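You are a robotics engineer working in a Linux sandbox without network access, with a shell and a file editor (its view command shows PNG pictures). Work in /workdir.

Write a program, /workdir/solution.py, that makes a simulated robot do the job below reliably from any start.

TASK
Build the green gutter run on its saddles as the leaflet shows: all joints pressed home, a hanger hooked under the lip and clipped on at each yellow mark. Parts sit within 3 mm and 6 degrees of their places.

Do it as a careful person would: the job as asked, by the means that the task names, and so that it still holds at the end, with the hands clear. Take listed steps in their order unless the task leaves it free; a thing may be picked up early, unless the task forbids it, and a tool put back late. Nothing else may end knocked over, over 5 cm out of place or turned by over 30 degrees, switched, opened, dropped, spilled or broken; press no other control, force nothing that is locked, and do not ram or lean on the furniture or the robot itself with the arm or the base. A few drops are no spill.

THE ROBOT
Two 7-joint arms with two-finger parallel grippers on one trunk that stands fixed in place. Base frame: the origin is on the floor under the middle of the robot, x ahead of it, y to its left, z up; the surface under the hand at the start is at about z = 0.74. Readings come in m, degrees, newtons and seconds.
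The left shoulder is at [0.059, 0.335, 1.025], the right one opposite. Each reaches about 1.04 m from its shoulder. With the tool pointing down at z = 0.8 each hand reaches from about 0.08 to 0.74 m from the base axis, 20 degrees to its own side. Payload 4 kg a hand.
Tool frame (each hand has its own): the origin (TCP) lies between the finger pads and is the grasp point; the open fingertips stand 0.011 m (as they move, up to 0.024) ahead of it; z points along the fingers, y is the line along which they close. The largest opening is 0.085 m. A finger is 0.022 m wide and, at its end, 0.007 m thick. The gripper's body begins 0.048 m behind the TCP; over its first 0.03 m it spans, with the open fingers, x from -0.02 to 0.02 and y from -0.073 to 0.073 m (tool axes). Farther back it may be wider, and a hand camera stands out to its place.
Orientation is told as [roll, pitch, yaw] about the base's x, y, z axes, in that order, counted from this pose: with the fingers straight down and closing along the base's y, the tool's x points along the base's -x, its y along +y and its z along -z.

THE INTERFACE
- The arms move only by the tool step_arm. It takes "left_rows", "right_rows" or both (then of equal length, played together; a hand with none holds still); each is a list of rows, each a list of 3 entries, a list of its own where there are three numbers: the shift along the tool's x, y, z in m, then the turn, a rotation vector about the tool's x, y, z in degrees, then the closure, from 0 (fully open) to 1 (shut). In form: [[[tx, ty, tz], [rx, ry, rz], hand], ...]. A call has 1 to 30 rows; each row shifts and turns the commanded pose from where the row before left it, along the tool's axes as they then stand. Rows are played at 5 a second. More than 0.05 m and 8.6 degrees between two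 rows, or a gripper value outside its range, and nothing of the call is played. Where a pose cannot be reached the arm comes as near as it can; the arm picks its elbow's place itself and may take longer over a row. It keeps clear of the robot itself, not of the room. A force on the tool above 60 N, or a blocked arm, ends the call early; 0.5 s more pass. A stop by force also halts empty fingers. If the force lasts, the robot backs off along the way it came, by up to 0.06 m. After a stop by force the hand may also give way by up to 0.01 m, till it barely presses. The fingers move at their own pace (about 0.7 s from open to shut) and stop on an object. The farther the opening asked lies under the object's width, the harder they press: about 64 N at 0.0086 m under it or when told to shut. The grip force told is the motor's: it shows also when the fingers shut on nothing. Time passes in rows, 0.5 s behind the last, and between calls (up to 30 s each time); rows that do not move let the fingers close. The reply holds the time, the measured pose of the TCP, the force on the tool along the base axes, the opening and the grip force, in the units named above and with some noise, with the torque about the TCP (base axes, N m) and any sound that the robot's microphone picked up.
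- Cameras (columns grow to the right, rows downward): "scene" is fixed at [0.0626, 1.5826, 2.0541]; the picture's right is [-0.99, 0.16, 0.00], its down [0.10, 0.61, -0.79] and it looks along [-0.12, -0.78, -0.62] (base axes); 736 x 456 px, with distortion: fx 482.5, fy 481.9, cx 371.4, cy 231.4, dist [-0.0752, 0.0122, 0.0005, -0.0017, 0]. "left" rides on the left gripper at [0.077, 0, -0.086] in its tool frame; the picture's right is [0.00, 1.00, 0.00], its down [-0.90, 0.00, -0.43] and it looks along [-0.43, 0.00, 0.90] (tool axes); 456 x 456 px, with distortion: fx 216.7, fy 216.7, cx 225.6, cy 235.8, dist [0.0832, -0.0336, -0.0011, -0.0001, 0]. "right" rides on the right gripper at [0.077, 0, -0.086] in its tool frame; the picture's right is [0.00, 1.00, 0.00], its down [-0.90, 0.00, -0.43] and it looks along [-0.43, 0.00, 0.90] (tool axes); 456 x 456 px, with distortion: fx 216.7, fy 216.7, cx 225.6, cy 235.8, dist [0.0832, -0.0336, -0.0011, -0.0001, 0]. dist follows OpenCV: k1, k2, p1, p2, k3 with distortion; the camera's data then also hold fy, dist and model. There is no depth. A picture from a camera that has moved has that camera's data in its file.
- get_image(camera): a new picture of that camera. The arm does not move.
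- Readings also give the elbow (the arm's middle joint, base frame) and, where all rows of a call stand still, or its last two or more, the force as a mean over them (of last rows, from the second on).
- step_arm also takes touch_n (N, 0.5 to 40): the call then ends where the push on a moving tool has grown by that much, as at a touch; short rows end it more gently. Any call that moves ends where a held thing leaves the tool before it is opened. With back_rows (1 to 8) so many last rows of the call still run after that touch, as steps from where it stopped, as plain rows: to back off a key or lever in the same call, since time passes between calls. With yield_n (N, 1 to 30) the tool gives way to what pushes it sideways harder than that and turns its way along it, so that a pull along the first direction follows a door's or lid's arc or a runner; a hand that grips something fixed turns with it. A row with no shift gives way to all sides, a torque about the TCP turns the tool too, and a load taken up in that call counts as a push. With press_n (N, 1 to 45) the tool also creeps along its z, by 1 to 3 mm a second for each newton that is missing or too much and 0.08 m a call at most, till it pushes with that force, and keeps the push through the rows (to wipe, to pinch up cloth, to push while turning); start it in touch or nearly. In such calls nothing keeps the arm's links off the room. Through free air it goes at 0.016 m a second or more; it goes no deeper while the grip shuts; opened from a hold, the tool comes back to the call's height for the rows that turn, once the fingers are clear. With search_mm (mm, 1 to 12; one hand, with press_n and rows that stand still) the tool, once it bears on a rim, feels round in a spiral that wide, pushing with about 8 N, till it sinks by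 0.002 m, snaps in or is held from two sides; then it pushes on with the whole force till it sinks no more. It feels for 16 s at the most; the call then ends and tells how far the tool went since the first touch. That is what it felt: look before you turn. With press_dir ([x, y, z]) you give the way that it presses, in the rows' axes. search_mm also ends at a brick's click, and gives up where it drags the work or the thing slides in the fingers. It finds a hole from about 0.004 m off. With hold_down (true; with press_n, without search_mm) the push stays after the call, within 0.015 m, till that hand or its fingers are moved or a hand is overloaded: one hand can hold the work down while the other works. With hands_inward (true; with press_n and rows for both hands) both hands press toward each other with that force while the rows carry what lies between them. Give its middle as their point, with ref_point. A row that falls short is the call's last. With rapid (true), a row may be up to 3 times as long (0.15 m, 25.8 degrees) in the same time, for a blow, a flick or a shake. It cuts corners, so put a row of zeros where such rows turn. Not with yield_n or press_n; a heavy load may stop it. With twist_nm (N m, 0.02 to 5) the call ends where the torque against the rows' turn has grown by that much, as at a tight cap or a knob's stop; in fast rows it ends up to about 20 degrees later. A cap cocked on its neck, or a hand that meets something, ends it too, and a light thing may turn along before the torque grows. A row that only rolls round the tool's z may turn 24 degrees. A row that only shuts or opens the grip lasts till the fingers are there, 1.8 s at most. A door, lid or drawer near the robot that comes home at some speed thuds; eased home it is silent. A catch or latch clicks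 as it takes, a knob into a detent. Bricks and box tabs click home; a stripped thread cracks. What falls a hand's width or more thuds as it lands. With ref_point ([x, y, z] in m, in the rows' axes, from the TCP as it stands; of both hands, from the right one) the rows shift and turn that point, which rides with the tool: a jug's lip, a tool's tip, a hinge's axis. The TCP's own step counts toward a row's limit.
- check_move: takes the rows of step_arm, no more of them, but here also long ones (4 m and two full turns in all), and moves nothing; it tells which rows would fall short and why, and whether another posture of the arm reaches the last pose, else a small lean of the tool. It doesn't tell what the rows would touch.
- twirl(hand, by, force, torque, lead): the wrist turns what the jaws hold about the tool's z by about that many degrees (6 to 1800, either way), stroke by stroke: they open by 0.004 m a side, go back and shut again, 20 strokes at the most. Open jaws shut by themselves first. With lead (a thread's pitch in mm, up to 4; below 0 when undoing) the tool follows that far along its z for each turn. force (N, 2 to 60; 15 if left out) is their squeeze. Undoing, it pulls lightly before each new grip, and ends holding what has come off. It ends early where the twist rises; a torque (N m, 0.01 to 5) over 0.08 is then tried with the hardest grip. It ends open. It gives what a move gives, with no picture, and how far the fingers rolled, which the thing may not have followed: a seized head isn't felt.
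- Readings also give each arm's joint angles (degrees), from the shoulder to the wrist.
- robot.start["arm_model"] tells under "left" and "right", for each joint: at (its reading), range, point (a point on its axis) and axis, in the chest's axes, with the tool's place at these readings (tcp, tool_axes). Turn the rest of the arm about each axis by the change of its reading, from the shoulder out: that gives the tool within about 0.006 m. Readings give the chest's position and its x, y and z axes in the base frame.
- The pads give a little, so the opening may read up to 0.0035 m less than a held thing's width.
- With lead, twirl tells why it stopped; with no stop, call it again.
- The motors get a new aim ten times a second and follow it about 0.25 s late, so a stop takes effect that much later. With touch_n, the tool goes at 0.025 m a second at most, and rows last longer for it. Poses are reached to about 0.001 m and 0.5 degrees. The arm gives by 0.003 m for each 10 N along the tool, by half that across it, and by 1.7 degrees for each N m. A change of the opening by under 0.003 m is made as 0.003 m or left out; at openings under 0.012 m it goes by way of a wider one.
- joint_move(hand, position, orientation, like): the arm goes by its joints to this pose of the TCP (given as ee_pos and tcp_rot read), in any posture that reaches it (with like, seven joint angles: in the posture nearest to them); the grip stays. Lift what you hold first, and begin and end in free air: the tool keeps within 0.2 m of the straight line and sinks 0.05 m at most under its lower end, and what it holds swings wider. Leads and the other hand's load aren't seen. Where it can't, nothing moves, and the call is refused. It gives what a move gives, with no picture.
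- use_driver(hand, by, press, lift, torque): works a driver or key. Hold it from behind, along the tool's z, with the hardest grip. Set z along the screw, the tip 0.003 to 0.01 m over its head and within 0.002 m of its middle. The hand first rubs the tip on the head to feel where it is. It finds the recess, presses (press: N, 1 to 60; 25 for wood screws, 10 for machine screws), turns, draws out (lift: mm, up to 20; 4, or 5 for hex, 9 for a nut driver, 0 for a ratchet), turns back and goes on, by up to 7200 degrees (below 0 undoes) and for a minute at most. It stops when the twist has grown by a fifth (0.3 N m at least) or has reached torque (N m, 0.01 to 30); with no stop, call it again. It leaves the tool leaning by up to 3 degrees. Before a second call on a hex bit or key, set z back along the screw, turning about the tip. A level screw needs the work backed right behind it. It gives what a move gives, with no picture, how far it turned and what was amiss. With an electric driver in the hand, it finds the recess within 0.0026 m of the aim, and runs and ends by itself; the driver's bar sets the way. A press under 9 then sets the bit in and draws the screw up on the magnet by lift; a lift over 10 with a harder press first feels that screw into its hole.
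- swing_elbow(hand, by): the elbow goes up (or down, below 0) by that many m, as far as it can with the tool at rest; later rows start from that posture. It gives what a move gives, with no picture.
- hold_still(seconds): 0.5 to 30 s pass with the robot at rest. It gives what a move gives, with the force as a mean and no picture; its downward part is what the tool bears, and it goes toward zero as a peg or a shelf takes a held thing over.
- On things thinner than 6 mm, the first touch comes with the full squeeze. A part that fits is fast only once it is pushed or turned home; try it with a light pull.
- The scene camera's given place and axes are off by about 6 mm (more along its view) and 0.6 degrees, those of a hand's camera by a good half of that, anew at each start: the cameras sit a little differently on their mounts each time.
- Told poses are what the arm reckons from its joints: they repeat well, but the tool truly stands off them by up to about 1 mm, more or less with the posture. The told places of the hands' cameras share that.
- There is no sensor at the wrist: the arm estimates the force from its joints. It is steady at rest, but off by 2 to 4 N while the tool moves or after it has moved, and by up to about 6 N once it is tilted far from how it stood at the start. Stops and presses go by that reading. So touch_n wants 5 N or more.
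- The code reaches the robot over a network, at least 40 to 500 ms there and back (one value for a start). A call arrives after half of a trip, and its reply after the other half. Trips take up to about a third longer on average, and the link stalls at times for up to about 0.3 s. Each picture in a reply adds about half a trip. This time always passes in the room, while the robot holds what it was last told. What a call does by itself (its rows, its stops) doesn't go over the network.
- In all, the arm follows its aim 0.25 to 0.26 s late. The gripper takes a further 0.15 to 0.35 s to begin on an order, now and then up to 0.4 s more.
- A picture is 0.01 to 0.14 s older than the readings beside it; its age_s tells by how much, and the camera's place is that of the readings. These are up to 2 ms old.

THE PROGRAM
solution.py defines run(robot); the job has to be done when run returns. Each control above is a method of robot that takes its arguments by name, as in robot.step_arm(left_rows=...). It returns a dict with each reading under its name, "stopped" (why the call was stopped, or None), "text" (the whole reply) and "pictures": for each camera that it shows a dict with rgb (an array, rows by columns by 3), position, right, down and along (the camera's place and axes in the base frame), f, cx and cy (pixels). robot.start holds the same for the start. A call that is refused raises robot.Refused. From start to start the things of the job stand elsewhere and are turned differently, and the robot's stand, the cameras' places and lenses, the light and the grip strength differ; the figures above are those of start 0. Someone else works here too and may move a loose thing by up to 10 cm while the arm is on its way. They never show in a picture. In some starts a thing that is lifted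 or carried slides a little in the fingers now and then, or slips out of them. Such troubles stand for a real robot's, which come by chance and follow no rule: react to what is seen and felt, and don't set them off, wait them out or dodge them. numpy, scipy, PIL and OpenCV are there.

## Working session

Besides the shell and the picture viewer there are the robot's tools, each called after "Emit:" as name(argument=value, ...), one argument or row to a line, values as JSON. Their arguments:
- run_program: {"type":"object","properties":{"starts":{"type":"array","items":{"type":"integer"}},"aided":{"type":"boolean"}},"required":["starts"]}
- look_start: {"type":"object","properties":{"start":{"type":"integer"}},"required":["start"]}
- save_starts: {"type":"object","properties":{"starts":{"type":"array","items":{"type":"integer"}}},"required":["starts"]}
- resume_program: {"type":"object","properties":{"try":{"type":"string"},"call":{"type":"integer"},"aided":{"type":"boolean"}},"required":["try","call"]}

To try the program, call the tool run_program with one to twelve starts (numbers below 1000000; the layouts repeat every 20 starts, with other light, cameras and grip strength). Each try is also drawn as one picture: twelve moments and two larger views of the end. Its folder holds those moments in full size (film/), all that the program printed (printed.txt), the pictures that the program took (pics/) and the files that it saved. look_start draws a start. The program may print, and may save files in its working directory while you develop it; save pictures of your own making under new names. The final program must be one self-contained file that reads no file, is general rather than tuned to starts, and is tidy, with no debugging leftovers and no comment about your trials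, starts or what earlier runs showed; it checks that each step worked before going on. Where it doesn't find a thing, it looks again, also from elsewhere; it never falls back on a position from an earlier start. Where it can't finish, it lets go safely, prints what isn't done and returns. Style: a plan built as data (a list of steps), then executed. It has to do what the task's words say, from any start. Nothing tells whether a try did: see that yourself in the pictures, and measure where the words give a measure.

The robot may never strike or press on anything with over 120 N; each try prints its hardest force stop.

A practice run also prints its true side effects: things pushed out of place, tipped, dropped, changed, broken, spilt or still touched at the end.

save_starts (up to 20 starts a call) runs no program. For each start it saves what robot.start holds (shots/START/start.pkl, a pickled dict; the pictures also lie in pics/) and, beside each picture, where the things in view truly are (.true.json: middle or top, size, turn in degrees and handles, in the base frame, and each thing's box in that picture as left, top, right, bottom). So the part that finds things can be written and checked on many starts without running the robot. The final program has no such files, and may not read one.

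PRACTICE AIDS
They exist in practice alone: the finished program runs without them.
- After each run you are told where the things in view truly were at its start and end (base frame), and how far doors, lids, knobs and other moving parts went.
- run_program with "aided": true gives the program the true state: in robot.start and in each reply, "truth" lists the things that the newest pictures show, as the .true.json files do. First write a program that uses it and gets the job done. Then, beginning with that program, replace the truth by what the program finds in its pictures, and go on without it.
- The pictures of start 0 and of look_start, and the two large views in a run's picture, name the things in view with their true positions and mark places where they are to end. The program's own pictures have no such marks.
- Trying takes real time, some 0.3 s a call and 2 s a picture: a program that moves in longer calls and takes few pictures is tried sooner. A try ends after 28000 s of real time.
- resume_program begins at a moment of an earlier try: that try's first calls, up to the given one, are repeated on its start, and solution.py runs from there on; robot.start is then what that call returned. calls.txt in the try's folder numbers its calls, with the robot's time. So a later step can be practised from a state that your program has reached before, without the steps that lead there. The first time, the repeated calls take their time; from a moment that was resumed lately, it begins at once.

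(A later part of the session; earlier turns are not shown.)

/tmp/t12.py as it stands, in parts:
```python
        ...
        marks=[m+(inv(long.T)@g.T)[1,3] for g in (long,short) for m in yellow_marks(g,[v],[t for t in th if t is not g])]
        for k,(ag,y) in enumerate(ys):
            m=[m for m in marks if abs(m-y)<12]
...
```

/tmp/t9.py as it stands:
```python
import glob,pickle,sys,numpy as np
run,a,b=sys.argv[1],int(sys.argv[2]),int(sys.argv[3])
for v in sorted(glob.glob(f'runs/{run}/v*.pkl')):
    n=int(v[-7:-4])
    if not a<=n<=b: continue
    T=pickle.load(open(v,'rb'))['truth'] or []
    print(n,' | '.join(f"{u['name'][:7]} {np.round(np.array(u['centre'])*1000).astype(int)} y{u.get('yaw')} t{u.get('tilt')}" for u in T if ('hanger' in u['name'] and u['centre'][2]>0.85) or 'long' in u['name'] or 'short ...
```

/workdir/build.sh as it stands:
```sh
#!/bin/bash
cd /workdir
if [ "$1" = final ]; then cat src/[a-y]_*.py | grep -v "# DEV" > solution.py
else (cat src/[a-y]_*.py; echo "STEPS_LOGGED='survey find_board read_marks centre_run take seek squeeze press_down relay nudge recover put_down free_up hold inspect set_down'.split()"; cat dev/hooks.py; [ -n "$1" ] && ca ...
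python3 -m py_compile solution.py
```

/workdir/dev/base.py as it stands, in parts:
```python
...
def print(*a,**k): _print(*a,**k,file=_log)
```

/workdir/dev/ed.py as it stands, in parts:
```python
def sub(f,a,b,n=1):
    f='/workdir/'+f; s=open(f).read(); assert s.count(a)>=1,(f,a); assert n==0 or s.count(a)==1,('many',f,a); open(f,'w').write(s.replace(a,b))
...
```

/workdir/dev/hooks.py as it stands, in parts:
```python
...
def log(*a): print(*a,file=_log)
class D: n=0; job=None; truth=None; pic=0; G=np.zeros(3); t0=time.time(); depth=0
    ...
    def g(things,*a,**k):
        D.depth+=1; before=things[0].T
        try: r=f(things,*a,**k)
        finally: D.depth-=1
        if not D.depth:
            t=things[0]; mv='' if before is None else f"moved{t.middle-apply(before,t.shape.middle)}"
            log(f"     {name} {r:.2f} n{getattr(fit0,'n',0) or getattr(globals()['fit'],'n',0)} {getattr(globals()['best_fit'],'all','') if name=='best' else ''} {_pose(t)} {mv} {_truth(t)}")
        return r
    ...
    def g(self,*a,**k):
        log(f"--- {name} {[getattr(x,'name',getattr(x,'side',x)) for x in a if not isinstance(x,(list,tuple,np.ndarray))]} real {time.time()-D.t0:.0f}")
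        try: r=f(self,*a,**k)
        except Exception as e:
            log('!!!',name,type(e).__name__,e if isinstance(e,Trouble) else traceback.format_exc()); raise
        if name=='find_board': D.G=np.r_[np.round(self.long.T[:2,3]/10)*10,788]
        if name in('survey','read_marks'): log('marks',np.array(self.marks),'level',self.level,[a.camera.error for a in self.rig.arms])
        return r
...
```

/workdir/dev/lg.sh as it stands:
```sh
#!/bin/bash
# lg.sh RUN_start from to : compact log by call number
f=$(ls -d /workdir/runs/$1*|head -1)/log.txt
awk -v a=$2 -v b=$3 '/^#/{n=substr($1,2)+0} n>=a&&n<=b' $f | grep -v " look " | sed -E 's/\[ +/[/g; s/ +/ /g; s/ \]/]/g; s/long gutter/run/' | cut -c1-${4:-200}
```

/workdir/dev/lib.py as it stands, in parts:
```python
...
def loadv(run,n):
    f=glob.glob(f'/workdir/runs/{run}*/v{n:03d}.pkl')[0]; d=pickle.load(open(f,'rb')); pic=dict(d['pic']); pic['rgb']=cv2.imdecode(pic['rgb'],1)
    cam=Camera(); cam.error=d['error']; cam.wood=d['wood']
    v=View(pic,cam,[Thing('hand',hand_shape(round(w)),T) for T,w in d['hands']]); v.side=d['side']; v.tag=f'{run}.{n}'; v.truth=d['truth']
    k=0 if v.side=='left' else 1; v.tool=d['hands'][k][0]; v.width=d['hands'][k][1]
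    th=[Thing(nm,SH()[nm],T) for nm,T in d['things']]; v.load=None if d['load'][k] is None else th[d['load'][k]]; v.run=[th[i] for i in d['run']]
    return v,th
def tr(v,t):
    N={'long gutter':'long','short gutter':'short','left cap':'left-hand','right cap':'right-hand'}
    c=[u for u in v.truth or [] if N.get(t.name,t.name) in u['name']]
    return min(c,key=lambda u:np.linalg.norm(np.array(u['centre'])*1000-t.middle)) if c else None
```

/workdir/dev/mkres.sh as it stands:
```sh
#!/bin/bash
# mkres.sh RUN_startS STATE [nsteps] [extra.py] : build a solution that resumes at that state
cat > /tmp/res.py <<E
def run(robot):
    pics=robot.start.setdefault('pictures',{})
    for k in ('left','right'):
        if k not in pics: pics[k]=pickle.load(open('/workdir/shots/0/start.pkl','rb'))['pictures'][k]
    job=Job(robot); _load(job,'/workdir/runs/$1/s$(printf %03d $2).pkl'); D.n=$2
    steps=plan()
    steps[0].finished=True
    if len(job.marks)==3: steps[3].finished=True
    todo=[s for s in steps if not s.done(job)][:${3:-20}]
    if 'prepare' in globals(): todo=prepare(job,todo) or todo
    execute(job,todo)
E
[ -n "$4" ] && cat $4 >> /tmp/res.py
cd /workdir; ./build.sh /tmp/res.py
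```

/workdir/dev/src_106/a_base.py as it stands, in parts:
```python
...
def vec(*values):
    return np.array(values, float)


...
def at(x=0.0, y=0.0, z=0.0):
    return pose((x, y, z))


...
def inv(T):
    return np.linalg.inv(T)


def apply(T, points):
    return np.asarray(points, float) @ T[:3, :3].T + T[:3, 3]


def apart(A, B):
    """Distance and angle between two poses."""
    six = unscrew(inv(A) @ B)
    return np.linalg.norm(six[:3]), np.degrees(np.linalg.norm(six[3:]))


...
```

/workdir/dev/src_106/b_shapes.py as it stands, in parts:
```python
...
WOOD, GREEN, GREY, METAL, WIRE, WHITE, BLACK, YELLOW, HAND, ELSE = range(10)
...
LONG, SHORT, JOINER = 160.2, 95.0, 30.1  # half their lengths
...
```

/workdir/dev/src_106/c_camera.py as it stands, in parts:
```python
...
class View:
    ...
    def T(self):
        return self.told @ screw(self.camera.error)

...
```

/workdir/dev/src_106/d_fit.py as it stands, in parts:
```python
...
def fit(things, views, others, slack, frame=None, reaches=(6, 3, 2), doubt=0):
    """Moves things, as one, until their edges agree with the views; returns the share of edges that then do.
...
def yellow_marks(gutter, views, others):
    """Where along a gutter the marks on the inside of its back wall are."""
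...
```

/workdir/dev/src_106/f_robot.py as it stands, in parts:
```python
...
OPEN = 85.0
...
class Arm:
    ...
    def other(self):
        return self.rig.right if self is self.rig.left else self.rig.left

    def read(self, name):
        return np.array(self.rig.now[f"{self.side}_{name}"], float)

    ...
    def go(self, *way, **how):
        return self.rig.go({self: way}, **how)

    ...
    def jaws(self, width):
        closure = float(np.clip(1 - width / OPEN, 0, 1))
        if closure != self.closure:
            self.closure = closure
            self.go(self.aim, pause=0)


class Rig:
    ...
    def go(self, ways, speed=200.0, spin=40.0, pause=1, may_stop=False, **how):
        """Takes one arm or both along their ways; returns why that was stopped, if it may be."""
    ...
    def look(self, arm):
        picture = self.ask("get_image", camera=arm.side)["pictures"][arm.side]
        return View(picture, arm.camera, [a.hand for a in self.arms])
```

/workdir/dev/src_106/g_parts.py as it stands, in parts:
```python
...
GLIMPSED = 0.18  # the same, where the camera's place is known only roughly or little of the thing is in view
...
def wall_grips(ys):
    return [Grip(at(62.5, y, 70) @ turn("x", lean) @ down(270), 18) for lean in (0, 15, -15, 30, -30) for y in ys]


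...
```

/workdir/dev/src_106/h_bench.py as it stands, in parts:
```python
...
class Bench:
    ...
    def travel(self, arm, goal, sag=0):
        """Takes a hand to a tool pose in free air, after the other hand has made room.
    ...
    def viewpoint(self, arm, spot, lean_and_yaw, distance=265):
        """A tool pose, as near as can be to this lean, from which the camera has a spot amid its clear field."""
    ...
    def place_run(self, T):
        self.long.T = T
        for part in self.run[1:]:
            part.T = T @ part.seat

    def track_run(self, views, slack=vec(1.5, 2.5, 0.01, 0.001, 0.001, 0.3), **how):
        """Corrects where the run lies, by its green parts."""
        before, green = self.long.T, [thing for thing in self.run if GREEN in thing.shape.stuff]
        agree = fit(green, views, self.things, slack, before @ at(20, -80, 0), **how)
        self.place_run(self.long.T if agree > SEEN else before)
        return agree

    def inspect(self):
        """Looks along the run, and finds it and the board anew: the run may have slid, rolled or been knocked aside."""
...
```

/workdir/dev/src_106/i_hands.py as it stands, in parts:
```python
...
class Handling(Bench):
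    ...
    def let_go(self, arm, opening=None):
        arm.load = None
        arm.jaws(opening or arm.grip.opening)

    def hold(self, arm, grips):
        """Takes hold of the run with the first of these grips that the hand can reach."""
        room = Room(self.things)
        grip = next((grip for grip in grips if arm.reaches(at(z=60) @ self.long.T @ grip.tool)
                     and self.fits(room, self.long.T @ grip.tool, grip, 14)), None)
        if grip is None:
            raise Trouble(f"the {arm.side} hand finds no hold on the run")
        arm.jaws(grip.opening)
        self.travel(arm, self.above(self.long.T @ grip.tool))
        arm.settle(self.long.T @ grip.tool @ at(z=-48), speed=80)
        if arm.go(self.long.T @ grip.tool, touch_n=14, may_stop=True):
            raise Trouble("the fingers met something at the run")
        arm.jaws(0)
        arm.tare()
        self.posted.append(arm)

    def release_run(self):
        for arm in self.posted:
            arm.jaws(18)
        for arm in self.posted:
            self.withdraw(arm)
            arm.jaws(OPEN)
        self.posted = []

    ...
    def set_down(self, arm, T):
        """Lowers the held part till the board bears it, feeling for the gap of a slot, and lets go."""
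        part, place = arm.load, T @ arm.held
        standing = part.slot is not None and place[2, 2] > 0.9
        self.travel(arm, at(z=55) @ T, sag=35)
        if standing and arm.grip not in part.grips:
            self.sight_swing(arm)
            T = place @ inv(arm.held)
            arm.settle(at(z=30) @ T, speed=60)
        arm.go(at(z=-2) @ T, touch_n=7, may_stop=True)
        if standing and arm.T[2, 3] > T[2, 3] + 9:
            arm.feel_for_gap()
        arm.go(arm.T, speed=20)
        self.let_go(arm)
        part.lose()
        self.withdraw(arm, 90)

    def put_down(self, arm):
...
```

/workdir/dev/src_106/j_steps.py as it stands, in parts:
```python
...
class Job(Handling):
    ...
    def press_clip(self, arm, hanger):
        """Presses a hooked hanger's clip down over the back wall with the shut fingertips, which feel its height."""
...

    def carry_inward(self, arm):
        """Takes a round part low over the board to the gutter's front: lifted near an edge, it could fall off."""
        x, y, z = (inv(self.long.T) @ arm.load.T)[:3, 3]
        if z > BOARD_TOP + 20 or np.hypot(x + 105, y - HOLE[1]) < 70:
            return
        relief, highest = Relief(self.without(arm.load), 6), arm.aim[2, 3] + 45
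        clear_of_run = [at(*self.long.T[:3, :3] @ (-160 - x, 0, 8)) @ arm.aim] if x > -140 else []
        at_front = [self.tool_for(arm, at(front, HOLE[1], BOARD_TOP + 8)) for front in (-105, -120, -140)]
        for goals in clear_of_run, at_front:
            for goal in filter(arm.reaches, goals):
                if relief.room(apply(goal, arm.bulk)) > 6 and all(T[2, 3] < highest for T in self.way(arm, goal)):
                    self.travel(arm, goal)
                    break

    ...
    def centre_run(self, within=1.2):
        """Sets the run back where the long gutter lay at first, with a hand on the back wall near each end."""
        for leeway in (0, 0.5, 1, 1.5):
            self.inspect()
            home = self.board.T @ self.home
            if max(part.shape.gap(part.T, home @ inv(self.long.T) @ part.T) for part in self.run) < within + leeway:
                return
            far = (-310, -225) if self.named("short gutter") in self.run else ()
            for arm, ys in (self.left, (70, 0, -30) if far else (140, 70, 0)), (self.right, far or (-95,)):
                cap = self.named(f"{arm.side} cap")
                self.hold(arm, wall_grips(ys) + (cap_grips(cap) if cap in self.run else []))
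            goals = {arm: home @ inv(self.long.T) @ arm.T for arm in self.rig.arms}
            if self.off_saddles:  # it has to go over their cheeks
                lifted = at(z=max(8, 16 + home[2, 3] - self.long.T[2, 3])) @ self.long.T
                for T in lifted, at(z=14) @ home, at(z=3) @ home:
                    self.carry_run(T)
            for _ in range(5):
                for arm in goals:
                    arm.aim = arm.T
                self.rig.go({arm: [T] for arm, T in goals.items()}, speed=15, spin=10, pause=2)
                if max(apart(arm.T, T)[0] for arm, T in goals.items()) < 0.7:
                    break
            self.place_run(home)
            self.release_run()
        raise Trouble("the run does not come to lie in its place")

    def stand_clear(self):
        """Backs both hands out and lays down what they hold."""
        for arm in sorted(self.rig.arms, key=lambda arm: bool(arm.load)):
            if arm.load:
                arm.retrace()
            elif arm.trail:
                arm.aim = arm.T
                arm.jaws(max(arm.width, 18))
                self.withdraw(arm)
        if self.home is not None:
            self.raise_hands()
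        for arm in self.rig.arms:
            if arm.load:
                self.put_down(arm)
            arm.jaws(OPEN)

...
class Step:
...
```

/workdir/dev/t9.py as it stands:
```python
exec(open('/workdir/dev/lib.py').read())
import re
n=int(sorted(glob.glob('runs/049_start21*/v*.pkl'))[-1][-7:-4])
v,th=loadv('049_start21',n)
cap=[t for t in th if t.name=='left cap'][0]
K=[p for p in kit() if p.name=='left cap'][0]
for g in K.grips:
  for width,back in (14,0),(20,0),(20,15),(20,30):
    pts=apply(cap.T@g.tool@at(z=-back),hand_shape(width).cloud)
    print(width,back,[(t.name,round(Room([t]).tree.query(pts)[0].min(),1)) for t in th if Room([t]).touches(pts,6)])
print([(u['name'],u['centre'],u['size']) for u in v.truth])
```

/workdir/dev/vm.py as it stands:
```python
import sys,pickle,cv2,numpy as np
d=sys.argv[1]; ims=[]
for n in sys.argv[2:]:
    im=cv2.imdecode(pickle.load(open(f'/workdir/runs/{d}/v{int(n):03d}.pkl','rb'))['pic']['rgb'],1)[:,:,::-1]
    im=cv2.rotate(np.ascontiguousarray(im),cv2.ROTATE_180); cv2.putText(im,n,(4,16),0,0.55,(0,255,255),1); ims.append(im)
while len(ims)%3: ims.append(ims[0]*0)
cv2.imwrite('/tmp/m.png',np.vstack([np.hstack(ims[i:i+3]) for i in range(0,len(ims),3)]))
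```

```bash
cd /workdir; sed -i 's/^        for k,(ag,y) in enumerate(ys):/        if len(rows)<2: print(i,np.round(ys,2).tolist(),np.round(marks,1))\n        for k,(ag,y) in enumerate(ys):/; s/98<=int/107<=int/' /tmp/t12.py; timeout 550 python3 /tmp/t12.py 2>&1 | head -12; sed -n 150,175p src/d_fit.py
```

```text
/tmp/t12.py:36: RuntimeWarning: Mean of empty slice
  print(np.nanmean(rows,0),np.nanstd(rows,0))
numpy/lib/_nanfunctions_impl.py:2015: RuntimeWarning: Degrees of freedom <= 0 for slice.
  var = nanvar(a, axis=axis, dtype=dtype, out=out, ddof=ddof,
0 [[0.0, -264.73], [0.06, -76.67], [0.16, 114.01]] [-75.9]
1 [[0.18, -263.56], [0.27, -74.8], [0.0, 114.87]] [ -74.8 -264.5]
2 [[0.0, -264.73], [0.18, -76.79], [0.18, 114.06]] []
3 [[0.2, -264.24], [0.0, -75.22], [0.0, 114.87]] []
  1:                       | -1:                       |  0:                       |107_start657
0 [[0.0, -264.39], [0.11, -78.38], [0.11, 114.32]] [-73.9]
1 [[0.16, -266.16], [0.24, -77.27], [0.0, 115.55]] [ -74.8 -265. ]
2 [[0.0, -264.39], [0.17, -78.25], [0.17, 114.75]] []
            slope = np.column_stack([(gaps(x + 1e-4 * e) - gap) / 1e-4 for e in np.eye(6)])
            step = np.zeros(6)
            for spread in np.geomspace(reach, reach / 3, 5):
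                weight = 0.3 * (clear - 0.2).clip(0) / (1 + ((gap + slope @ step) / spread) ** 2) ** 2
                step = -np.linalg.solve(slope.T * weight @ slope + np.diag(slack ** -2),
                                        slope.T @ (weight * gap) + x / slack ** 2)
            x, gap = x + step, gap + slope @ step
        for thing in things:
            thing.T = frame @ screw(x) @ undo @ thing.T
    fit.n = len(gap)  # DEV
    across, agree = unit(slope[:, :3]), (clear > 0.4) & (np.abs(gap) < 1.2)
    shares = eigh(across.T * agree @ across + 0.5 * np.eye(3), across.T @ across + (2 + doubt) * np.eye(3),
                  eigvals_only=True)
    return float(shares[:2].mean() ** (0.65 if kind is Rings else 1))  # much of a ring is always lost in the mesh


def best_fit(things, starts, views, others, slack, enough=0.7, **how):
    """Fits from several starting poses and keeps the best."""
    tried = []
    for start in starts:
        for thing, T in zip(things, start):
            thing.T = T
        tried.append((fit(things, views, others, slack, **how), [thing.T for thing in things]))
        if tried[-1][0] > enough:
            break
    best_fit.all = [round(a, 2) for a, _ in tried]  # DEV
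```

```bash
cd /workdir; cat > /tmp/x2.py <<'E'
def prepare(job,todo):
    job.inspect()
    for k,h in enumerate(sorted([p for p in job.run if p.name=='hanger'],key=lambda p:p.seat[1,3])):
        for arm in ([job.right],[job.left,job.right],[job.left])[k]:
            arm.jaws(OPEN)
            for att in ((-28,-30,180),(28,-30,180),(0,-15,180)):
                try:
                    job.travel(arm,job.viewpoint(arm,apply(job.long.T,(50,h.seat[1,3],60)),att,190))
                    job.rig.look(arm); log('VIEW',k,arm.side,att,D.n)
                except Trouble as e: log('VIEW fail',k,arm.side,att,e)
    todo.clear(); todo.append(Step('x',lambda job:None))
E
dev/mkres.sh 107_start650 212 1 /tmp/x2.py; grep "^=== press the outlet" runs/100_start423/log.txt runs/104_start510/log.txt runs/097_start400/log.txt
```

```text
runs/100_start423/log.txt:=== press the outlet into its hole (state 248)
runs/104_start510/log.txt:=== press the outlet into its hole (state 211)
runs/097_start400/log.txt:=== press the outlet into its hole (state 256)
```

Emit:
resume_program(
  try="107_start650",
  call=212,
  aided=true,
)

```text
start 650: the program ran to its end; ended at 460 s after 42 calls; force stops 0; side effects: none; picture: runs/110_start650/film.png
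truly, at the start (base frame, m): long green gutter middle [0.52, 0.1, 0.833], turned -90.0 degrees; hidden hanger middle [0.357, 0.09, 0.773], turned -90.0 degrees; hidden hanger middle [0.357, 0.015, 0.773], turned -90.0 degrees; hidden hanger middle [0.337, -0.061, 0.773], turned -112.0 degrees; wire leaf strainer middle [0.502, 0.423, 0.789], turned -177.0 degrees; green slip joiner middle [0.357, -0.156, 0.799], turned 0.0 degrees; short green gutter middle [0.357, -0.33, 0.797], turned 0.0 degrees; green left-hand end cap middle [0.522, 0.368, 0.8], turned -180.0 degrees; green right-hand end cap middle [0.522, -0.365, 0.8], turned 0.0 degrees; drop outlet middle [0.34, 0.226, 0.768], turned 134.0 degrees; clip middle [0.42, 0.09, 0.774], turned to -6.0 degrees (shut -6.0, open 25.0); clip middle [0.42, 0.015, 0.774], turned to -6.0 degrees (shut -6.0, open 25.0); clip middle [0.396, -0.085, 0.774], turned to -6.0 degrees (shut -6.0, open 25.0); gutter kit board middle [0.45, 0.0, 0.768], turned -90.0 degrees; orange crew t-shirt middle [0.783, -0.302, 0.784], its own corners (two of the hem, then the upper outer ends) [[0.877, -0.294, 0.743], [0.773, -0.321, 0.742], [0.864, -0.173, 0.752], [0.852, -0.362, 0.741]], the middle of its top edge [0.673, -0.27, 0.744], 12% lying open
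truly, at the end (base frame, m): long green gutter middle [0.522, 0.104, 0.833], turned -90.0 degrees; hidden hanger middle [0.525, 0.218, 0.87], turned -90.0 degrees; hidden hanger middle [0.524, 0.026, 0.87], turned -90.0 degrees; hidden hanger middle [0.523, -0.162, 0.87], turned -90.0 degrees; wire leaf strainer middle [0.502, 0.423, 0.789], turned -177.0 degrees; short green gutter middle [0.521, -0.153, 0.833], turned 0.0 degrees; green left-hand end cap middle [0.522, 0.367, 0.8], turned -180.0 degrees; green right-hand end cap middle [0.522, -0.365, 0.8], turned 0.0 degrees; drop outlet middle [0.34, 0.226, 0.768], turned 134.0 degrees; gutter kit board middle [0.45, 0.0, 0.768], turned -90.0 degrees; gutter leaflet middle [0.858, 0.218, 0.873], turned -109.0 degrees; folded crew t-shirt middle [0.649, -0.614, 0.769], turned -89.0 degrees; folded crew t-shirt middle [0.666, -0.609, 0.749], turned -91.0 degrees
truly, parts that move: clip turns from -6 (shut) to 25 (open) degrees: -6 at the start, -6 to -6 on the way, -6 at the end; clip turns from -6 (shut) to 25 (open) degrees: -6 at the start, -6 to -6 on the way, -6 at the end; clip turns from -6 (shut) to 25 (open) degrees: -6 at the start, -6 to -6 on the way, -6 at the end; clip turns from -6 (shut) to 25 (open) degrees: -1.2 at the start, -3.7 to -1.2 on the way, -3.7 at the end; clip turns from -6 (shut) to 25 (open) degrees: -3.1 at the start, -3.1 to -3.1 on the way, -3.1 at the end; clip turns from -6 (shut) to 25 (open) degrees: -3.7 at the start, -3.7 to -3.7 on the way, -3.7 at the end; clip turns from -6 (shut) to 25 (open) degrees: -1.4 at the start, -1.4 to -1.4 on the way, -1.4 at the end
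  return _methods._mean(a, axis=axis, dtype=dtype,
  ret = um.true_divide(
the gutter run is built
```

```bash
cd /workdir; grep VIEW runs/110_start650/log.txt | tr '\n' ';'; python3 dev/vm.py 110_start650 $(grep "^VIEW [0-9]" runs/110_start650/log.txt | awk '{print $NF}' | head -6); dev/mkres.sh 100_start423 248 1 /tmp/x2.py
```

```text
VIEW 0 right (-28, -30, 180) 222;VIEW 0 right (28, -30, 180) 224;VIEW 0 right (0, -15, 180) 228;VIEW 1 left (-28, -30, 180) 232;VIEW 1 left (28, -30, 180) 236;VIEW 1 left (0, -15, 180) 238;VIEW 1 right (-28, -30, 180) 241;VIEW 1 right (28, -30, 180) 243;VIEW 1 right (0, -15, 180) 247;VIEW 2 left (-28, -30, 180) 250;VIEW 2 left (28, -30, 180) 252;VIEW 2 left (0, -15, 180) 254;
```

View /tmp/m.png

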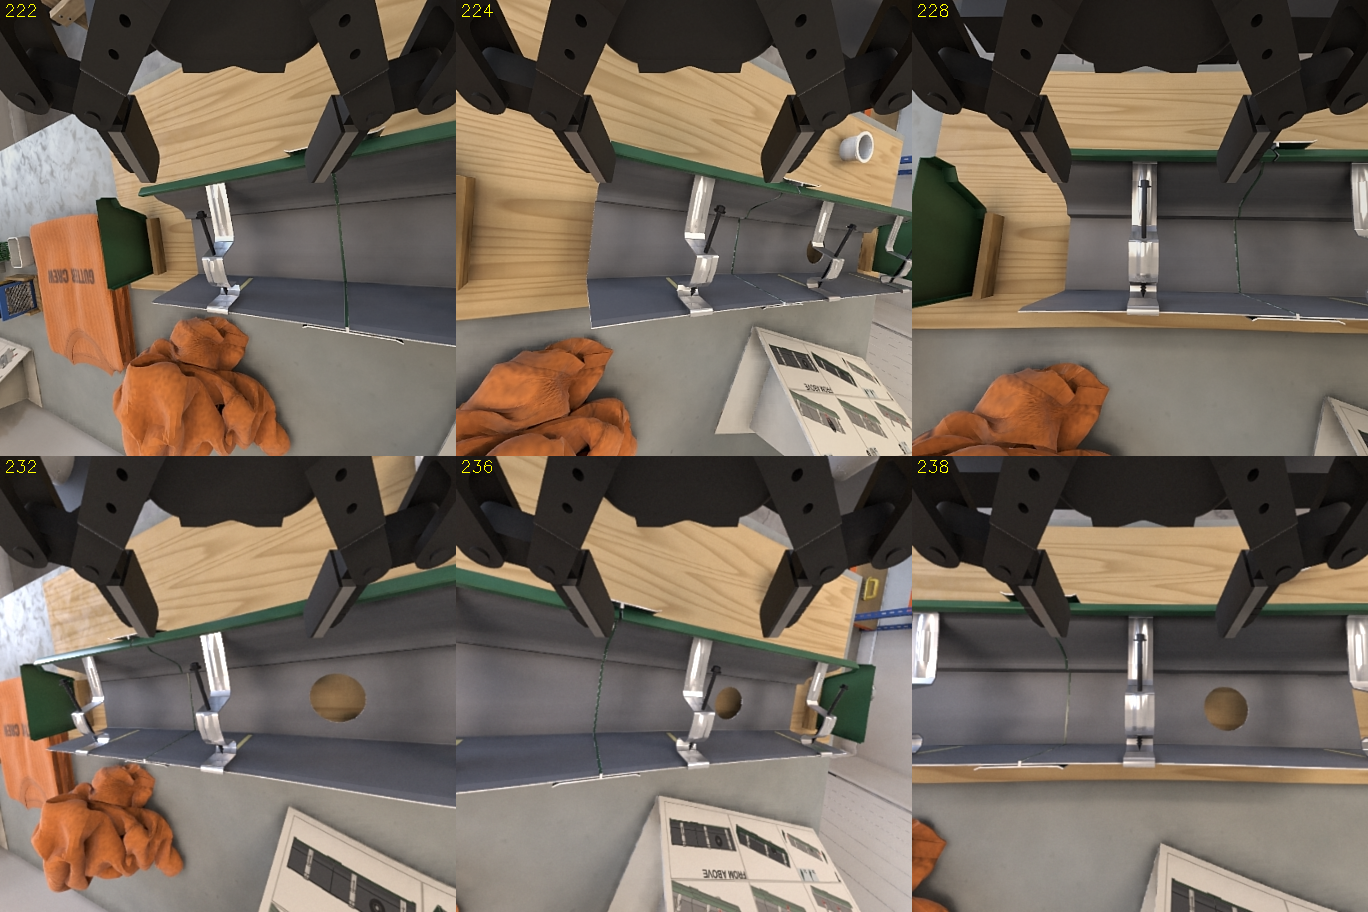

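Emit:
resume_program(
  try="100_start423",
  call=248,
  aided=true,
)

```text
start 423: the program ran to its end; ended at 653 s after 38 calls; force stops 0; side effects: none; picture: runs/111_start423/film.png
truly, at the start (base frame, m): long green gutter middle [0.62, 0.05, 0.833], turned -90.0 degrees; hidden hanger middle [0.457, 0.04, 0.773], turned -90.0 degrees; hidden hanger middle [0.457, -0.035, 0.773], turned -90.0 degrees; hidden hanger middle [0.457, -0.11, 0.773], turned -90.0 degrees; wire leaf strainer middle [0.598, 0.399, 0.789], turned 30.0 degrees; green slip joiner middle [0.457, -0.206, 0.799], turned 0.0 degrees; short green gutter middle [0.457, -0.38, 0.797], turned 0.0 degrees; green left-hand end cap middle [0.622, 0.318, 0.8], turned -180.0 degrees; green right-hand end cap middle [0.622, -0.415, 0.8], turned 0.0 degrees; drop outlet middle [0.506, 0.128, 0.768], turned 105.0 degrees; gutter kit board middle [0.55, -0.05, 0.768], turned -90.0 degrees
truly, at the end (base frame, m): long green gutter middle [0.623, 0.054, 0.833], turned -90.0 degrees; hidden hanger middle [0.626, 0.168, 0.87], turned -90.0 degrees; hidden hanger middle [0.625, -0.019, 0.87], turned -90.0 degrees; hidden hanger middle [0.624, -0.21, 0.87], turned -90.0 degrees; wire leaf strainer middle [0.598, 0.399, 0.789], turned 30.0 degrees; green slip joiner middle [0.622, -0.108, 0.831], turned 0.0 degrees; short green gutter middle [0.622, -0.204, 0.833], turned 0.0 degrees; green left-hand end cap middle [0.622, 0.317, 0.8], turned -180.0 degrees; green right-hand end cap middle [0.622, -0.415, 0.8], turned 0.0 degrees; drop outlet middle [0.506, 0.128, 0.768], turned 105.0 degrees; gutter kit board middle [0.55, -0.05, 0.768], turned -90.0 degrees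; gutter leaflet middle [0.894, 0.165, 0.873], turned -97.0 degrees; folded crew t-shirt middle [0.749, -0.664, 0.769], turned -89.0 degrees
truly, parts that move: clip turns from -6 (shut) to 25 (open) degrees: -3.1 at the start, -3.1 to -3.1 on the way, -3.1 at the end; clip turns from -6 (shut) to 25 (open) degrees: -3.8 at the start, -3.8 to -3.8 on the way, -3.8 at the end; clip turns from -6 (shut) to 25 (open) degrees: -1.4 at the start, -1.4 to -1.4 on the way, -1.4 at the end; clip turns from -6 (shut) to 25 (open) degrees: -3.1 at the start, -3.1 to -3.1 on the way, -3.1 at the end
  return _methods._mean(a, axis=axis, dtype=dtype,
  ret = um.true_divide(
the gutter run is built
```

```bash
cd /workdir; ls runs | tail -4; cat > /tmp/t13.py <<'E'
exec(open('/workdir/dev/lib.py').read())
import re
for run in sys.argv[1:]:
    s=open(f'runs/{run}/log.txt').read()
    for k,side,att,n in re.findall(r'VIEW (\d) (\w+) (\(.*?\)) (\d+)',s):
        k=int(k); v,th=loadv(run,int(n)); R=v.run; long=R[0]
        green=[t for t in R if GREEN in t.shape.stuff]; T0=long.T; seats=[inv(T0)@t.T for t in R]
        ar=fit(green,[v],th,vec(1.5,2.5,0.01,0.001,0.001,0.3),T0@at(20,-80,0))
        for t,S in zip(R,seats): t.T=long.T@S
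        short=next(t for t in R if t.name=='short gutter')
        h=sorted([t for t in R if t.name=='hanger'],key=lambda t:t.T[1,3])[k]; y0=(inv(long.T)@h.T)[1,3]
        ag=fit([h],[v],th,vec(1.5,4,0.1,0.1,0.1,0.5)); y=(inv(long.T)@h.T)[1,3]
        marks=[m+(inv(long.T)@g.T)[1,3] for g in (long,short) for m in yellow_marks(g,[v],[t for t in th if t is not g])]
        m=[m for m in marks if abs(m-y)<12]
        l=next(u for u in v.truth if 'long' in u['name']); u=tr(v,h)
        yt=1000*(u['centre'][1]-l['centre'][1])-(-265,-75,115)[k]
        print(run[-3:],k,side[0],att.ljust(16),f'run {ar:.2f} h {ag:.2f} vs seat {y-y0:5.1f} vs nominal {y-(-265,-75,115)[k]:5.1f} vs mark {y-m[0] if m else np.nan:5.1f} true {yt:3.0f}')
E
python3 /tmp/t13.py 110_start650 111_start423
```

```text
108_start517
109_start650
110_start650
111_start423
650 0 r (-28, -30, 180)  run 0.63 h 0.54 vs seat  -1.2 vs nominal  -0.6 vs mark  -1.3 true  -1
650 0 r (28, -30, 180)   run 0.89 h 0.58 vs seat  -1.5 vs nominal  -0.9 vs mark  -1.5 true  -1
650 0 r (0, -15, 180)    run 0.85 h 0.51 vs seat  -1.2 vs nominal  -0.6 vs mark   nan true  -1
650 1 l (-28, -30, 180)  run 0.63 h 0.46 vs seat  -4.1 vs nominal  -3.4 vs mark  -3.5 true  -3
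650 1 l (28, -30, 180)   run 0.73 h 0.56 vs seat  -3.5 vs nominal  -2.9 vs mark  -2.0 true  -3
650 1 l (0, -15, 180)    run 0.80 h 0.42 vs seat  -3.9 vs nominal  -3.3 vs mark   nan true  -3
650 1 r (-28, -30, 180)  run 0.67 h 0.50 vs seat  -3.7 vs nominal  -3.0 vs mark  -3.1 true  -3
650 1 r (28, -30, 180)   run 0.74 h 0.61 vs seat  -3.0 vs nominal  -2.4 vs mark  -2.6 true  -3
650 1 r (0, -15, 180)    run 0.83 h 0.46 vs seat  -3.1 vs nominal  -2.5 vs mark   nan true  -3
650 2 l (-28, -30, 180)  run 0.70 h 0.49 vs seat  -1.7 vs nominal  -1.2 vs mark  -1.6 true  -1
650 2 l (28, -30, 180)   run 0.90 h 0.64 vs seat  -1.1 vs nominal  -0.5 vs mark  -1.0 true  -1
650 2 l (0, -15, 180)    run 0.94 h 0.37 vs seat  -1.4 vs nominal  -0.8 vs mark   nan true  -1
423 0 r (-28, -30, 180)  run 0.59 h 0.51 vs seat   0.6 vs nominal   0.9 vs mark   1.4 true   1
423 0 r (28, -30, 180)   run 0.46 h 0.52 vs seat   2.4 vs nominal   2.7 vs mark   2.5 true   1
423 0 r (0, -15, 180)    run 0.60 h 0.46 vs seat   1.0 vs nominal   1.3 vs mark   nan true   1
423 1 l (-28, -30, 180)  run 0.62 h 0.49 vs seat   0.4 vs nominal   0.7 vs mark   1.0 true   2
423 1 l (28, -30, 180)   run 0.68 h 0.54 vs seat   1.4 vs nominal   1.8 vs mark   3.4 true   2
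423 1 l (0, -15, 180)    run 0.69 h 0.36 vs seat   1.0 vs nominal   1.3 vs mark   nan true   2
423 1 r (-28, -30, 180)  run 0.42 h 0.54 vs seat   1.3 vs nominal   1.6 vs mark   2.1 true   2
423 1 r (28, -30, 180)   run 0.48 h 0.51 vs seat   1.5 vs nominal   1.8 vs mark   2.7 true   2
423 1 r (0, -15, 180)    run 0.59 h 0.45 vs seat   1.4 vs nominal   1.7 vs mark   nan true   2
423 2 l (-28, -30, 180)  run 0.72 h 0.46 vs seat  -0.8 vs nominal  -0.7 vs mark  -1.2 true  -1
423 2 l (28, -30, 180)   run 0.85 h 0.60 vs seat   0.7 vs nominal   0.8 vs mark   0.6 true  -1
423 2 l (0, -15, 180)    run 0.88 h 0.36 vs seat  -0.4 vs nominal  -0.4 vs mark   nan true  -1
```

```bash
cd /workdir; cp -r src dev/src_108; cat > /tmp/e.py <<'E'
exec(open('dev/ed.py').read())
sub('src/j_steps.py','''        self.let_go(arm)
        self.press_clip(arm, hanger)
''','''        self.let_go(arm)
        self.press_clip(arm, hanger)
        self.align_hanger(arm, hanger)
''')
sub('src/j_steps.py','''    def carry_inward(self, arm):''','''    def align_hanger(self, arm, hanger):
        """Looks whether a clipped hanger sits at its mark. If not, it is slid there; the other hand holds the run."""
        for within in (1.7, 2.1, 2.5):
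            arm.jaws(OPEN)
            self.travel(arm, self.viewpoint(arm, hanger.middle, (0, -15, 180), 190))
            views = [self.rig.look(arm)]
            self.track_run(views)
            agree = fit([hanger], views, self.things, vec(1.5, 4, 0.1, 0.1, 0.1, 0.5))
            off = (inv(self.long.T @ hanger.seat) @ hanger.T)[1, 3]
            log('ALIGN', agree, off)  # DEV
            if agree < GLIMPSED or abs(off) < within:
                return
            arm, ys = (self.right, (70, 0)) if hanger.seat[1, 3] < -LONG else (self.left, (-310, -225))
            self.hold(arm.other, wall_grips(ys))
            self.hold(arm, [replace(grip, tool=at(y=off) @ hanger.seat @ grip.tool) for grip in hanger.grips])
            self.draw_to({arm: at(*-off * self.long.T[:3, 1]) @ arm.T, arm.other: arm.other.T})
            self.release_run()

    def carry_inward(self, arm):''')
sub('src/j_steps.py','''            for _ in range(5):
                for arm in goals:
                    arm.aim = arm.T
                self.rig.go({arm: [T] for arm, T in goals.items()}, speed=15, spin=10, pause=2)
                if max(apart(arm.T, T)[0] for arm, T in goals.items()) < 0.7:
                    break
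            self.place_run(home)
''','''            self.draw_to(goals)
            self.place_run(home)
''')
sub('src/j_steps.py','''arm.jaws(max(arm.width, 18))''','''arm.jaws(max(arm.width + 16 * (arm.closure == 1), 18))''')
sub('src/i_hands.py','''self.long.T @ grip.tool, grip, 14)), None)''','''self.long.T @ grip.tool, grip, grip.width + 12)), None)''')
sub('src/i_hands.py','''    def release_run(self):
        for arm in self.posted:
            arm.jaws(18)
''','''    def draw_to(self, goals):
        """Takes the hands that hold the run to these poses, making up for how far the arms give."""
        for _ in range(5):
            for arm in goals:
                arm.aim = arm.T
            self.rig.go({arm: [T] for arm, T in goals.items()}, speed=15, spin=10, pause=2)
            if max(apart(arm.T, T)[0] for arm, T in goals.items()) < 0.7:
                break

    def release_run(self):
        for arm in self.posted:
            arm.jaws(arm.width + 16)
''')
E
python3 /tmp/e.py; grep -n "dataclass" src/a_base.py; grep -n "^LONG\|LONG *[,=]" src/b_shapes.py | head -3; grep -n "release_run\|STEPS_LOGGED" src/*.py dev/hooks.py
```

```text
7:from dataclasses import dataclass
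90:LONG, SHORT, JOINER = 160.2, 95.0, 30.1  # half their lengths
src/i_hands.py:203:    def release_run(self):
src/i_hands.py:326:        self.release_run()
src/j_steps.py:245:            self.release_run()
src/j_steps.py:387:            self.release_run()
dev/hooks.py:62:    if _n.startswith('put_') or _n in STEPS_LOGGED: _wrapstep(Job,_n)
```

```bash
cd /workdir; sed -i 's/^from dataclasses import dataclass$/from dataclasses import dataclass, replace/' src/a_base.py; cat > /tmp/x3.py <<'E'
def prepare(job,todo):
    job.inspect()
    H=sorted([p for p in job.run if p.name=='hanger'],key=lambda p:p.seat[1,3])
    def act(job):
        job.align_hanger(job.left,H[1])
        H[0].seat=at(y=2)@H[0].seat; job.place_run(job.long.T); job.align_hanger(job.right,H[0])
        H[2].seat=at(y=-4)@H[2].seat; job.place_run(job.long.T); job.align_hanger(job.left,H[2])
    return [Step('x',act)]
E
dev/mkres.sh 107_start650 212 1 /tmp/x3.py
```

```text
(no output)
```

Emit:
resume_program(
  try="107_start650",
  call=212,
  aided=true,
)

```text
start 650: the program ran to its end; ended at 522 s after 88 calls; force stops 0; side effects: none; picture: runs/112_start650/film.png
truly, at the start (base frame, m): long green gutter middle [0.52, 0.1, 0.833], turned -90.0 degrees; hidden hanger middle [0.357, 0.09, 0.773], turned -90.0 degrees; hidden hanger middle [0.357, 0.015, 0.773], turned -90.0 degrees; hidden hanger middle [0.337, -0.061, 0.773], turned -112.0 degrees; wire leaf strainer middle [0.502, 0.423, 0.789], turned -177.0 degrees; green slip joiner middle [0.357, -0.156, 0.799], turned 0.0 degrees; short green gutter middle [0.357, -0.33, 0.797], turned 0.0 degrees; green left-hand end cap middle [0.522, 0.368, 0.8], turned -180.0 degrees; green right-hand end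 cap middle [0.522, -0.365, 0.8], turned 0.0 degrees; drop outlet middle [0.34, 0.226, 0.768], turned 134.0 degrees; clip middle [0.42, 0.09, 0.774], turned to -6.0 degrees (shut -6.0, open 25.0); clip middle [0.42, 0.015, 0.774], turned to -6.0 degrees (shut -6.0, open 25.0); clip middle [0.396, -0.085, 0.774], turned to -6.0 degrees (shut -6.0, open 25.0); gutter kit board middle [0.45, 0.0, 0.768], turned -90.0 degrees; orange crew t-shirt middle [0.783, -0.302, 0.784], its own corners (two of the hem, then the upper outer ends) [[0.877, -0.294, 0.743], [0.773, -0.321, 0.742], [0.864, -0.173, 0.752], [0.852, -0.362, 0.741]], the middle of its top edge [0.673, -0.27, 0.744], 12% lying open
truly, at the end (base frame, m): long green gutter middle [0.522, 0.102, 0.833], turned -90.0 degrees; hidden hanger middle [0.525, 0.214, 0.87], turned -90.0 degrees; hidden hanger middle [0.525, 0.028, 0.871], turned -90.0 degrees; hidden hanger middle [0.525, -0.161, 0.87], turned -90.0 degrees; wire leaf strainer middle [0.502, 0.423, 0.789], turned -177.0 degrees; green slip joiner middle [0.522, -0.059, 0.831], turned 0.0 degrees; short green gutter middle [0.522, -0.156, 0.833], turned 0.0 degrees; green left-hand end cap middle [0.522, 0.367, 0.8], turned -180.0 degrees; green right-hand end cap middle [0.522, -0.365, 0.8], turned 0.0 degrees; drop outlet middle [0.34, 0.226, 0.768], turned 134.0 degrees; clip middle [0.589, -0.161, 0.87], turned to -1.3 degrees (shut -6.0, open 25.0); orange crew t-shirt middle [0.783, -0.302, 0.784], its own corners (two of the hem, then the upper outer ends) [[0.877, -0.294, 0.743], [0.773, -0.321, 0.742], [0.864, -0.173, 0.752], [0.852, -0.362, 0.741]], the middle of its top edge [0.673, -0.27, 0.744], 12% lying open; gutter kit board middle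 [0.45, 0.0, 0.768], turned -90.0 degrees; gutter leaflet middle [0.858, 0.218, 0.873], turned -109.0 degrees; folded crew t-shirt middle [0.649, -0.614, 0.769], turned -89.0 degrees; folded crew t-shirt middle [0.666, -0.609, 0.749], turned -91.0 degrees
truly, parts that move: clip turns from -6 (shut) to 25 (open) degrees: -6 at the start, -6 to -6 on the way, -6 at the end; clip turns from -6 (shut) to 25 (open) degrees: -6 at the start, -6 to -6 on the way, -6 at the end; clip turns from -6 (shut) to 25 (open) degrees: -6 at the start, -6 to -6 on the way, -6 at the end; clip turns from -6 (shut) to 25 (open) degrees: -3.1 at the start, -3.1 to -1.3 on the way, -1.3 at the end; clip turns from -6 (shut) to 25 (open) degrees: -3.1 at the start, -3.1 to -3.1 on the way, -3.1 at the end; clip turns from -6 (shut) to 25 (open) degrees: -3.7 at the start, -3.7 to -3.7 on the way, -3.7 at the end; clip turns from -6 (shut) to 25 (open) degrees: -1.4 at the start, -1.4 to -1.4 on the way, -1.4 at the end
  return _methods._mean(a, axis=axis, dtype=dtype,
  ret = um.true_divide(
the gutter run is built
```

```bash
cd /workdir; dev/lg.sh 112_start650 220 300 150 | grep -v "fit .* run " | awk '/ALIGN|hanger|w2[0-9]\.|w38|w18|w[12]\.[0-9]/' | cut -c1-140; python3 /tmp/t9.py 112_start650 220 300 | cut -c1-190
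```

```text
 fit 0.56 n160 hanger [5.4 -74.4 80.6] [0. -0. -0.3] moved[-0.3 -3.8 0.] err[1.4 -0.4 -1.4] y-90.0 t1
ALIGN 0.5648339441568923 -3.764176415494287
#223 [388] R[-90.8 -549.6 250.9][-0.3 0.1 179.8] F[-2 1 -2] w18.0 d0.6 
#225 [396] R[64.2 -305.5 113.8][0. 0.2 269.9] F[0 2 -2] w18.0 d1.8 
#226 [397] R[62.6 -306.1 118.1][0. 0.1 269.9] F[1 1 -3] w18.0 d0.8 
#227 [398] R[63.1 -306.8 117.5][-0.2 -0.3 269.4] F[0 0 -3] w18.0 d0.3 
#228 [401] R[62.8 -306.8 69.3][-0.2 -0.3 269.4] F[0 1 -3] w18.0 d0.4 
#229 [402] R[63.3 -306.8 69.4][-0.2 -0.3 269.6] F[2 0 -2] w2.4 d0.5 
#235 [414] L[10.4 -74.5 90.1][-0.2 -15.1 179.3] F[0 3 1] w21.9 d0.4 
#236 [415] L[9.5 -73.2 90.1][-0.3 -15.1 179.1] F[2 -4 2] w21.9 d2.6 R[63.1 -306.3 69.7][-0.2 -0.3 269.7] F[0 1 0] w2.4 d0.5 
#237 [416] L[10. -70.5 90.1][-0.5 -15. 179.] F[1 -4 0] w21.9 d0.5 R[63.2 -305.8 69.5][-0.2 -0.3 269.6] F[1 2 0] w2.4 d0.9 
#238 [418] L[10.3 -70.3 90.1][-0.1 -15.1 179.4] F[0 -4 1] w21.9 d0.5 R[63.3 -305.9 69.5][-0.2 -0.2 269.6] F[0 3 -1] w2.4 d0.8 
#239 [419] L[10.4 -70.1 90.1][-0.1 -15. 179.5] F[-1 -3 1] w21.9 d0.6 R[63.3 -306. 69.4][-0.2 -0.2 269.6] F[1 4 -1] w2.4 d0.7 
#240 [420] L[10.3 -70.8 90.1][-0.1 -15. 179.5] F[0 -4 0] w21.9 d0.1 R[63.2 -306.8 69.5][-0.2 -0.3 269.6] F[1 5 -1] w2.4 d0.1 
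#241 [422] R[63.2 -306.8 69.3][-0.2 -0.1 269.7] F[-2 1 -1] w18.0 d0.2 
#243 [425] R[61.9 -310.4 139.4][0.2 -0.7 269.1] F[-2 -1 -1] w18.0 d4.1 
 fit 0.51 n160 hanger [6.6 -69.9 80.6] [0. -0. 0.1] moved[-0.4 0. 0.] err[0.6 -0.9 -2.4] y-90.0 t1
ALIGN 0.5090126564582855 0.049184347297078546
 fit 0.48 n160 hanger [7.2 -262.4 80.6] [-0. -0. 0.1] moved[-0.4 -3.3 -0.] err[1.2 -1.4 -1.4] y-90.0 t0
ALIGN 0.48300018803512423 -3.261331322633424
#253 [445] L[-90.3 349.5 248.4][-0.1 -0.1 180.] F[0 0 0] w18.4 d0.1 
#254 [449] L[64.9 74.4 113.9][0.1 0.3 270.1] F[0 -1 1] w18.4 d1.2 
#255 [450] L[65. 72.9 118.][-0.1 -0.3 270.1] F[2 0 -2] w18.4 d0.7 
#256 [451] L[65.1 73. 117.8][-0.1 -0.2 270.1] F[2 0 -1] w18.4 d0.5 
#257 [454] L[65.8 73.6 69.][-0. 0.2 270.1] F[1 -2 2] w18.4 d0.9 
#258 [456] L[65.7 73.6 69.][-0. 0.1 270.1] F[1 -2 2] w2.4 d0.8 
#264 [465] R[10.6 -262. 90.3][-0. -14.5 180.3] F[-2 1 1] w21.9 d1.4 
#265 [466] L[65.7 74.1 69.1][-0. 0.1 270.1] F[1 3 -2] w2.4 d0.7 R[11. -260.8 90.6][-0.3 -14.4 180.2] F[-2 -5 1] w21.9 d2.1 
#266 [468] L[65.7 74.1 69.1][-0. -0. 270.1] F[2 5 -2] w2.4 d0.7 R[10.8 -260.5 90.5][0. -14.5 180.] F[-1 -6 2] w21.9 d1.8 
#267 [469] L[65.7 74.1 69.1][-0. 0.1 270.1] F[0 6 -2] w2.4 d0.7 R[10.9 -257. 90.6][-0.2 -14.7 180.3] F[1 -6 2] w21.9 d1.8 
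#268 [470] L[65.9 73.6 69.2][0.1 0.1 270.] F[0 6 -2] w2.4 d0.3 R[10.4 -257.9 90.5][0.3 -14.8 180.2] F[2 -4 2] w21.9 d0.9 
#269 [471] L[65.6 72.8 68.9][0.1 0.1 270.1] F[0 5 -2] w2.4 d0.6 R[10.6 -258.4 90.6][-0.1 -14.5 180.4] F[1 -5 2] w21.9 d0.5 
#270 [472] L[65.9 70.9 69.5][-0.1 -0. 270.3] F[0 1 -4] w18.0 d2.6 
#272 [476] L[65.6 71. 138.9][-0.1 -0. 270.3] F[0 0 -3] w18.0 d0.7 
 fit 0.57 n160 hanger [6.7 -259.3 80.6] [-0. -0. 0.2] moved[-0.6 0.4 -0.] err[1.7 -1.3 -1.4] y-90.0 t0
ALIGN 0.5687336548367359 0.39328998107856705
 fit 0.41 n160 hanger [5.9 117.3 80.6] [-0. -0. 0.2] moved[-0.4 2.6 0.] err[0.9 -0.7 -1.4] y-90.0 t1
ALIGN 0.4107798319136165 2.5802414583317272
#280 [489] R[-66. -262.4 166.1][0.1 -14.8 180.] F[1 0 -2] w18.0 d0.2 
#281 [493] R[65.9 -306.4 114.3][0.3 0.2 270.2] F[1 -3 0] w18.0 d0.3 
#282 [494] R[65.8 -306.2 117.7][-0.4 -0.2 270.2] F[1 -3 0] w18.0 d0.5 
#283 [497] R[65.3 -306.9 69.9][0.1 0.1 270.3] F[0 -2 1] w18.0 d0.7 
#284 [499] R[65.3 -306.9 69.8][0.1 0. 270.2] F[0 -2 1] w2.4 d0.6 
#290 [508] L[10.2 117.6 89.8][0.2 -15.1 180.3] F[1 2 -2] w21.9 d0.5 
#291 [510] L[10.2 116.2 89.9][0.3 -15. 180.5] F[-2 1 2] w21.9 d1.2 R[65.8 -307.3 69.8][0.1 0. 270.2] F[1 -2 0] w2.4 d0.5 
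#292 [511] L[10.2 115.2 90.][0.4 -15. 180.5] F[-2 2 1] w21.9 d0.3 R[65.8 -307.3 69.8][0.1 0. 270.2] F[1 -3 0] w2.4 d0.5 
#293 [512] R[65.1 -306. 69.7][0.1 0. 270.2] F[0 0 -1] w18.0 d1.0 
#295 [515] R[65.5 -305.8 140.][-0. -0. 270.2] F[-1 -1 -2] w18.0 d0.6 
 fit 0.45 n160 hanger [5.7 113.1 80.6] [0. -0. 0.1] moved[-0.5 0.6 0.] err[0.7 -0.9 -1.4] y-90.0 t1
ALIGN 0.4495955079843156 0.60562213278061
222 long gr [522 104 833] y-90.0 t0 | hidden  [525 218 870] y-90.0 t0 | hidden  [524  26 870] y-90.0 t1 | hidden  [ 523 -162  870] y-90.0 t0 | short g [ 521 -153  833] y0.0 t90
249 long gr [523 105 833] y-90.0 t0 | hidden  [525 219 870] y-90.0 t1 | hidden  [526  31 871] y-90.0 t1 | hidden  [ 526 -161  870] y-90.0 t0 | short g [ 523 -152  833] y0.0 t90
252 long gr [523 105 833] y-90.0 t0 | hidden  [525 219 870] y-90.0 t1 | hidden  [526  31 871] y-90.0 t1 | hidden  [ 526 -161  870] y-90.0 t0 | short g [ 523 -152  833] y0.0 t90
277 long gr [522 104 833] y-90.0 t0 | hidden  [525 218 870] y-90.0 t1 | hidden  [525  30 871] y-90.0 t1 | hidden  [ 525 -158  870] y-90.0 t0 | short g [ 523 -153  833] y0.0 t90
279 long gr [522 104 833] y-90.0 t0 | hidden  [525 218 870] y-90.0 t1 | hidden  [525  30 871] y-90.0 t1 | hidden  [ 525 -158  870] y-90.0 t0 | short g [ 523 -153  833] y0.0 t90
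300 long gr [522 102 833] y-90.0 t0 | hidden  [525 214 870] y-90.0 t1 | hidden  [525  28 871] y-90.0 t1 | hidden  [ 525 -161  870] y-90.0 t0 | short g [ 522 -156  833] y0.0 t90
```

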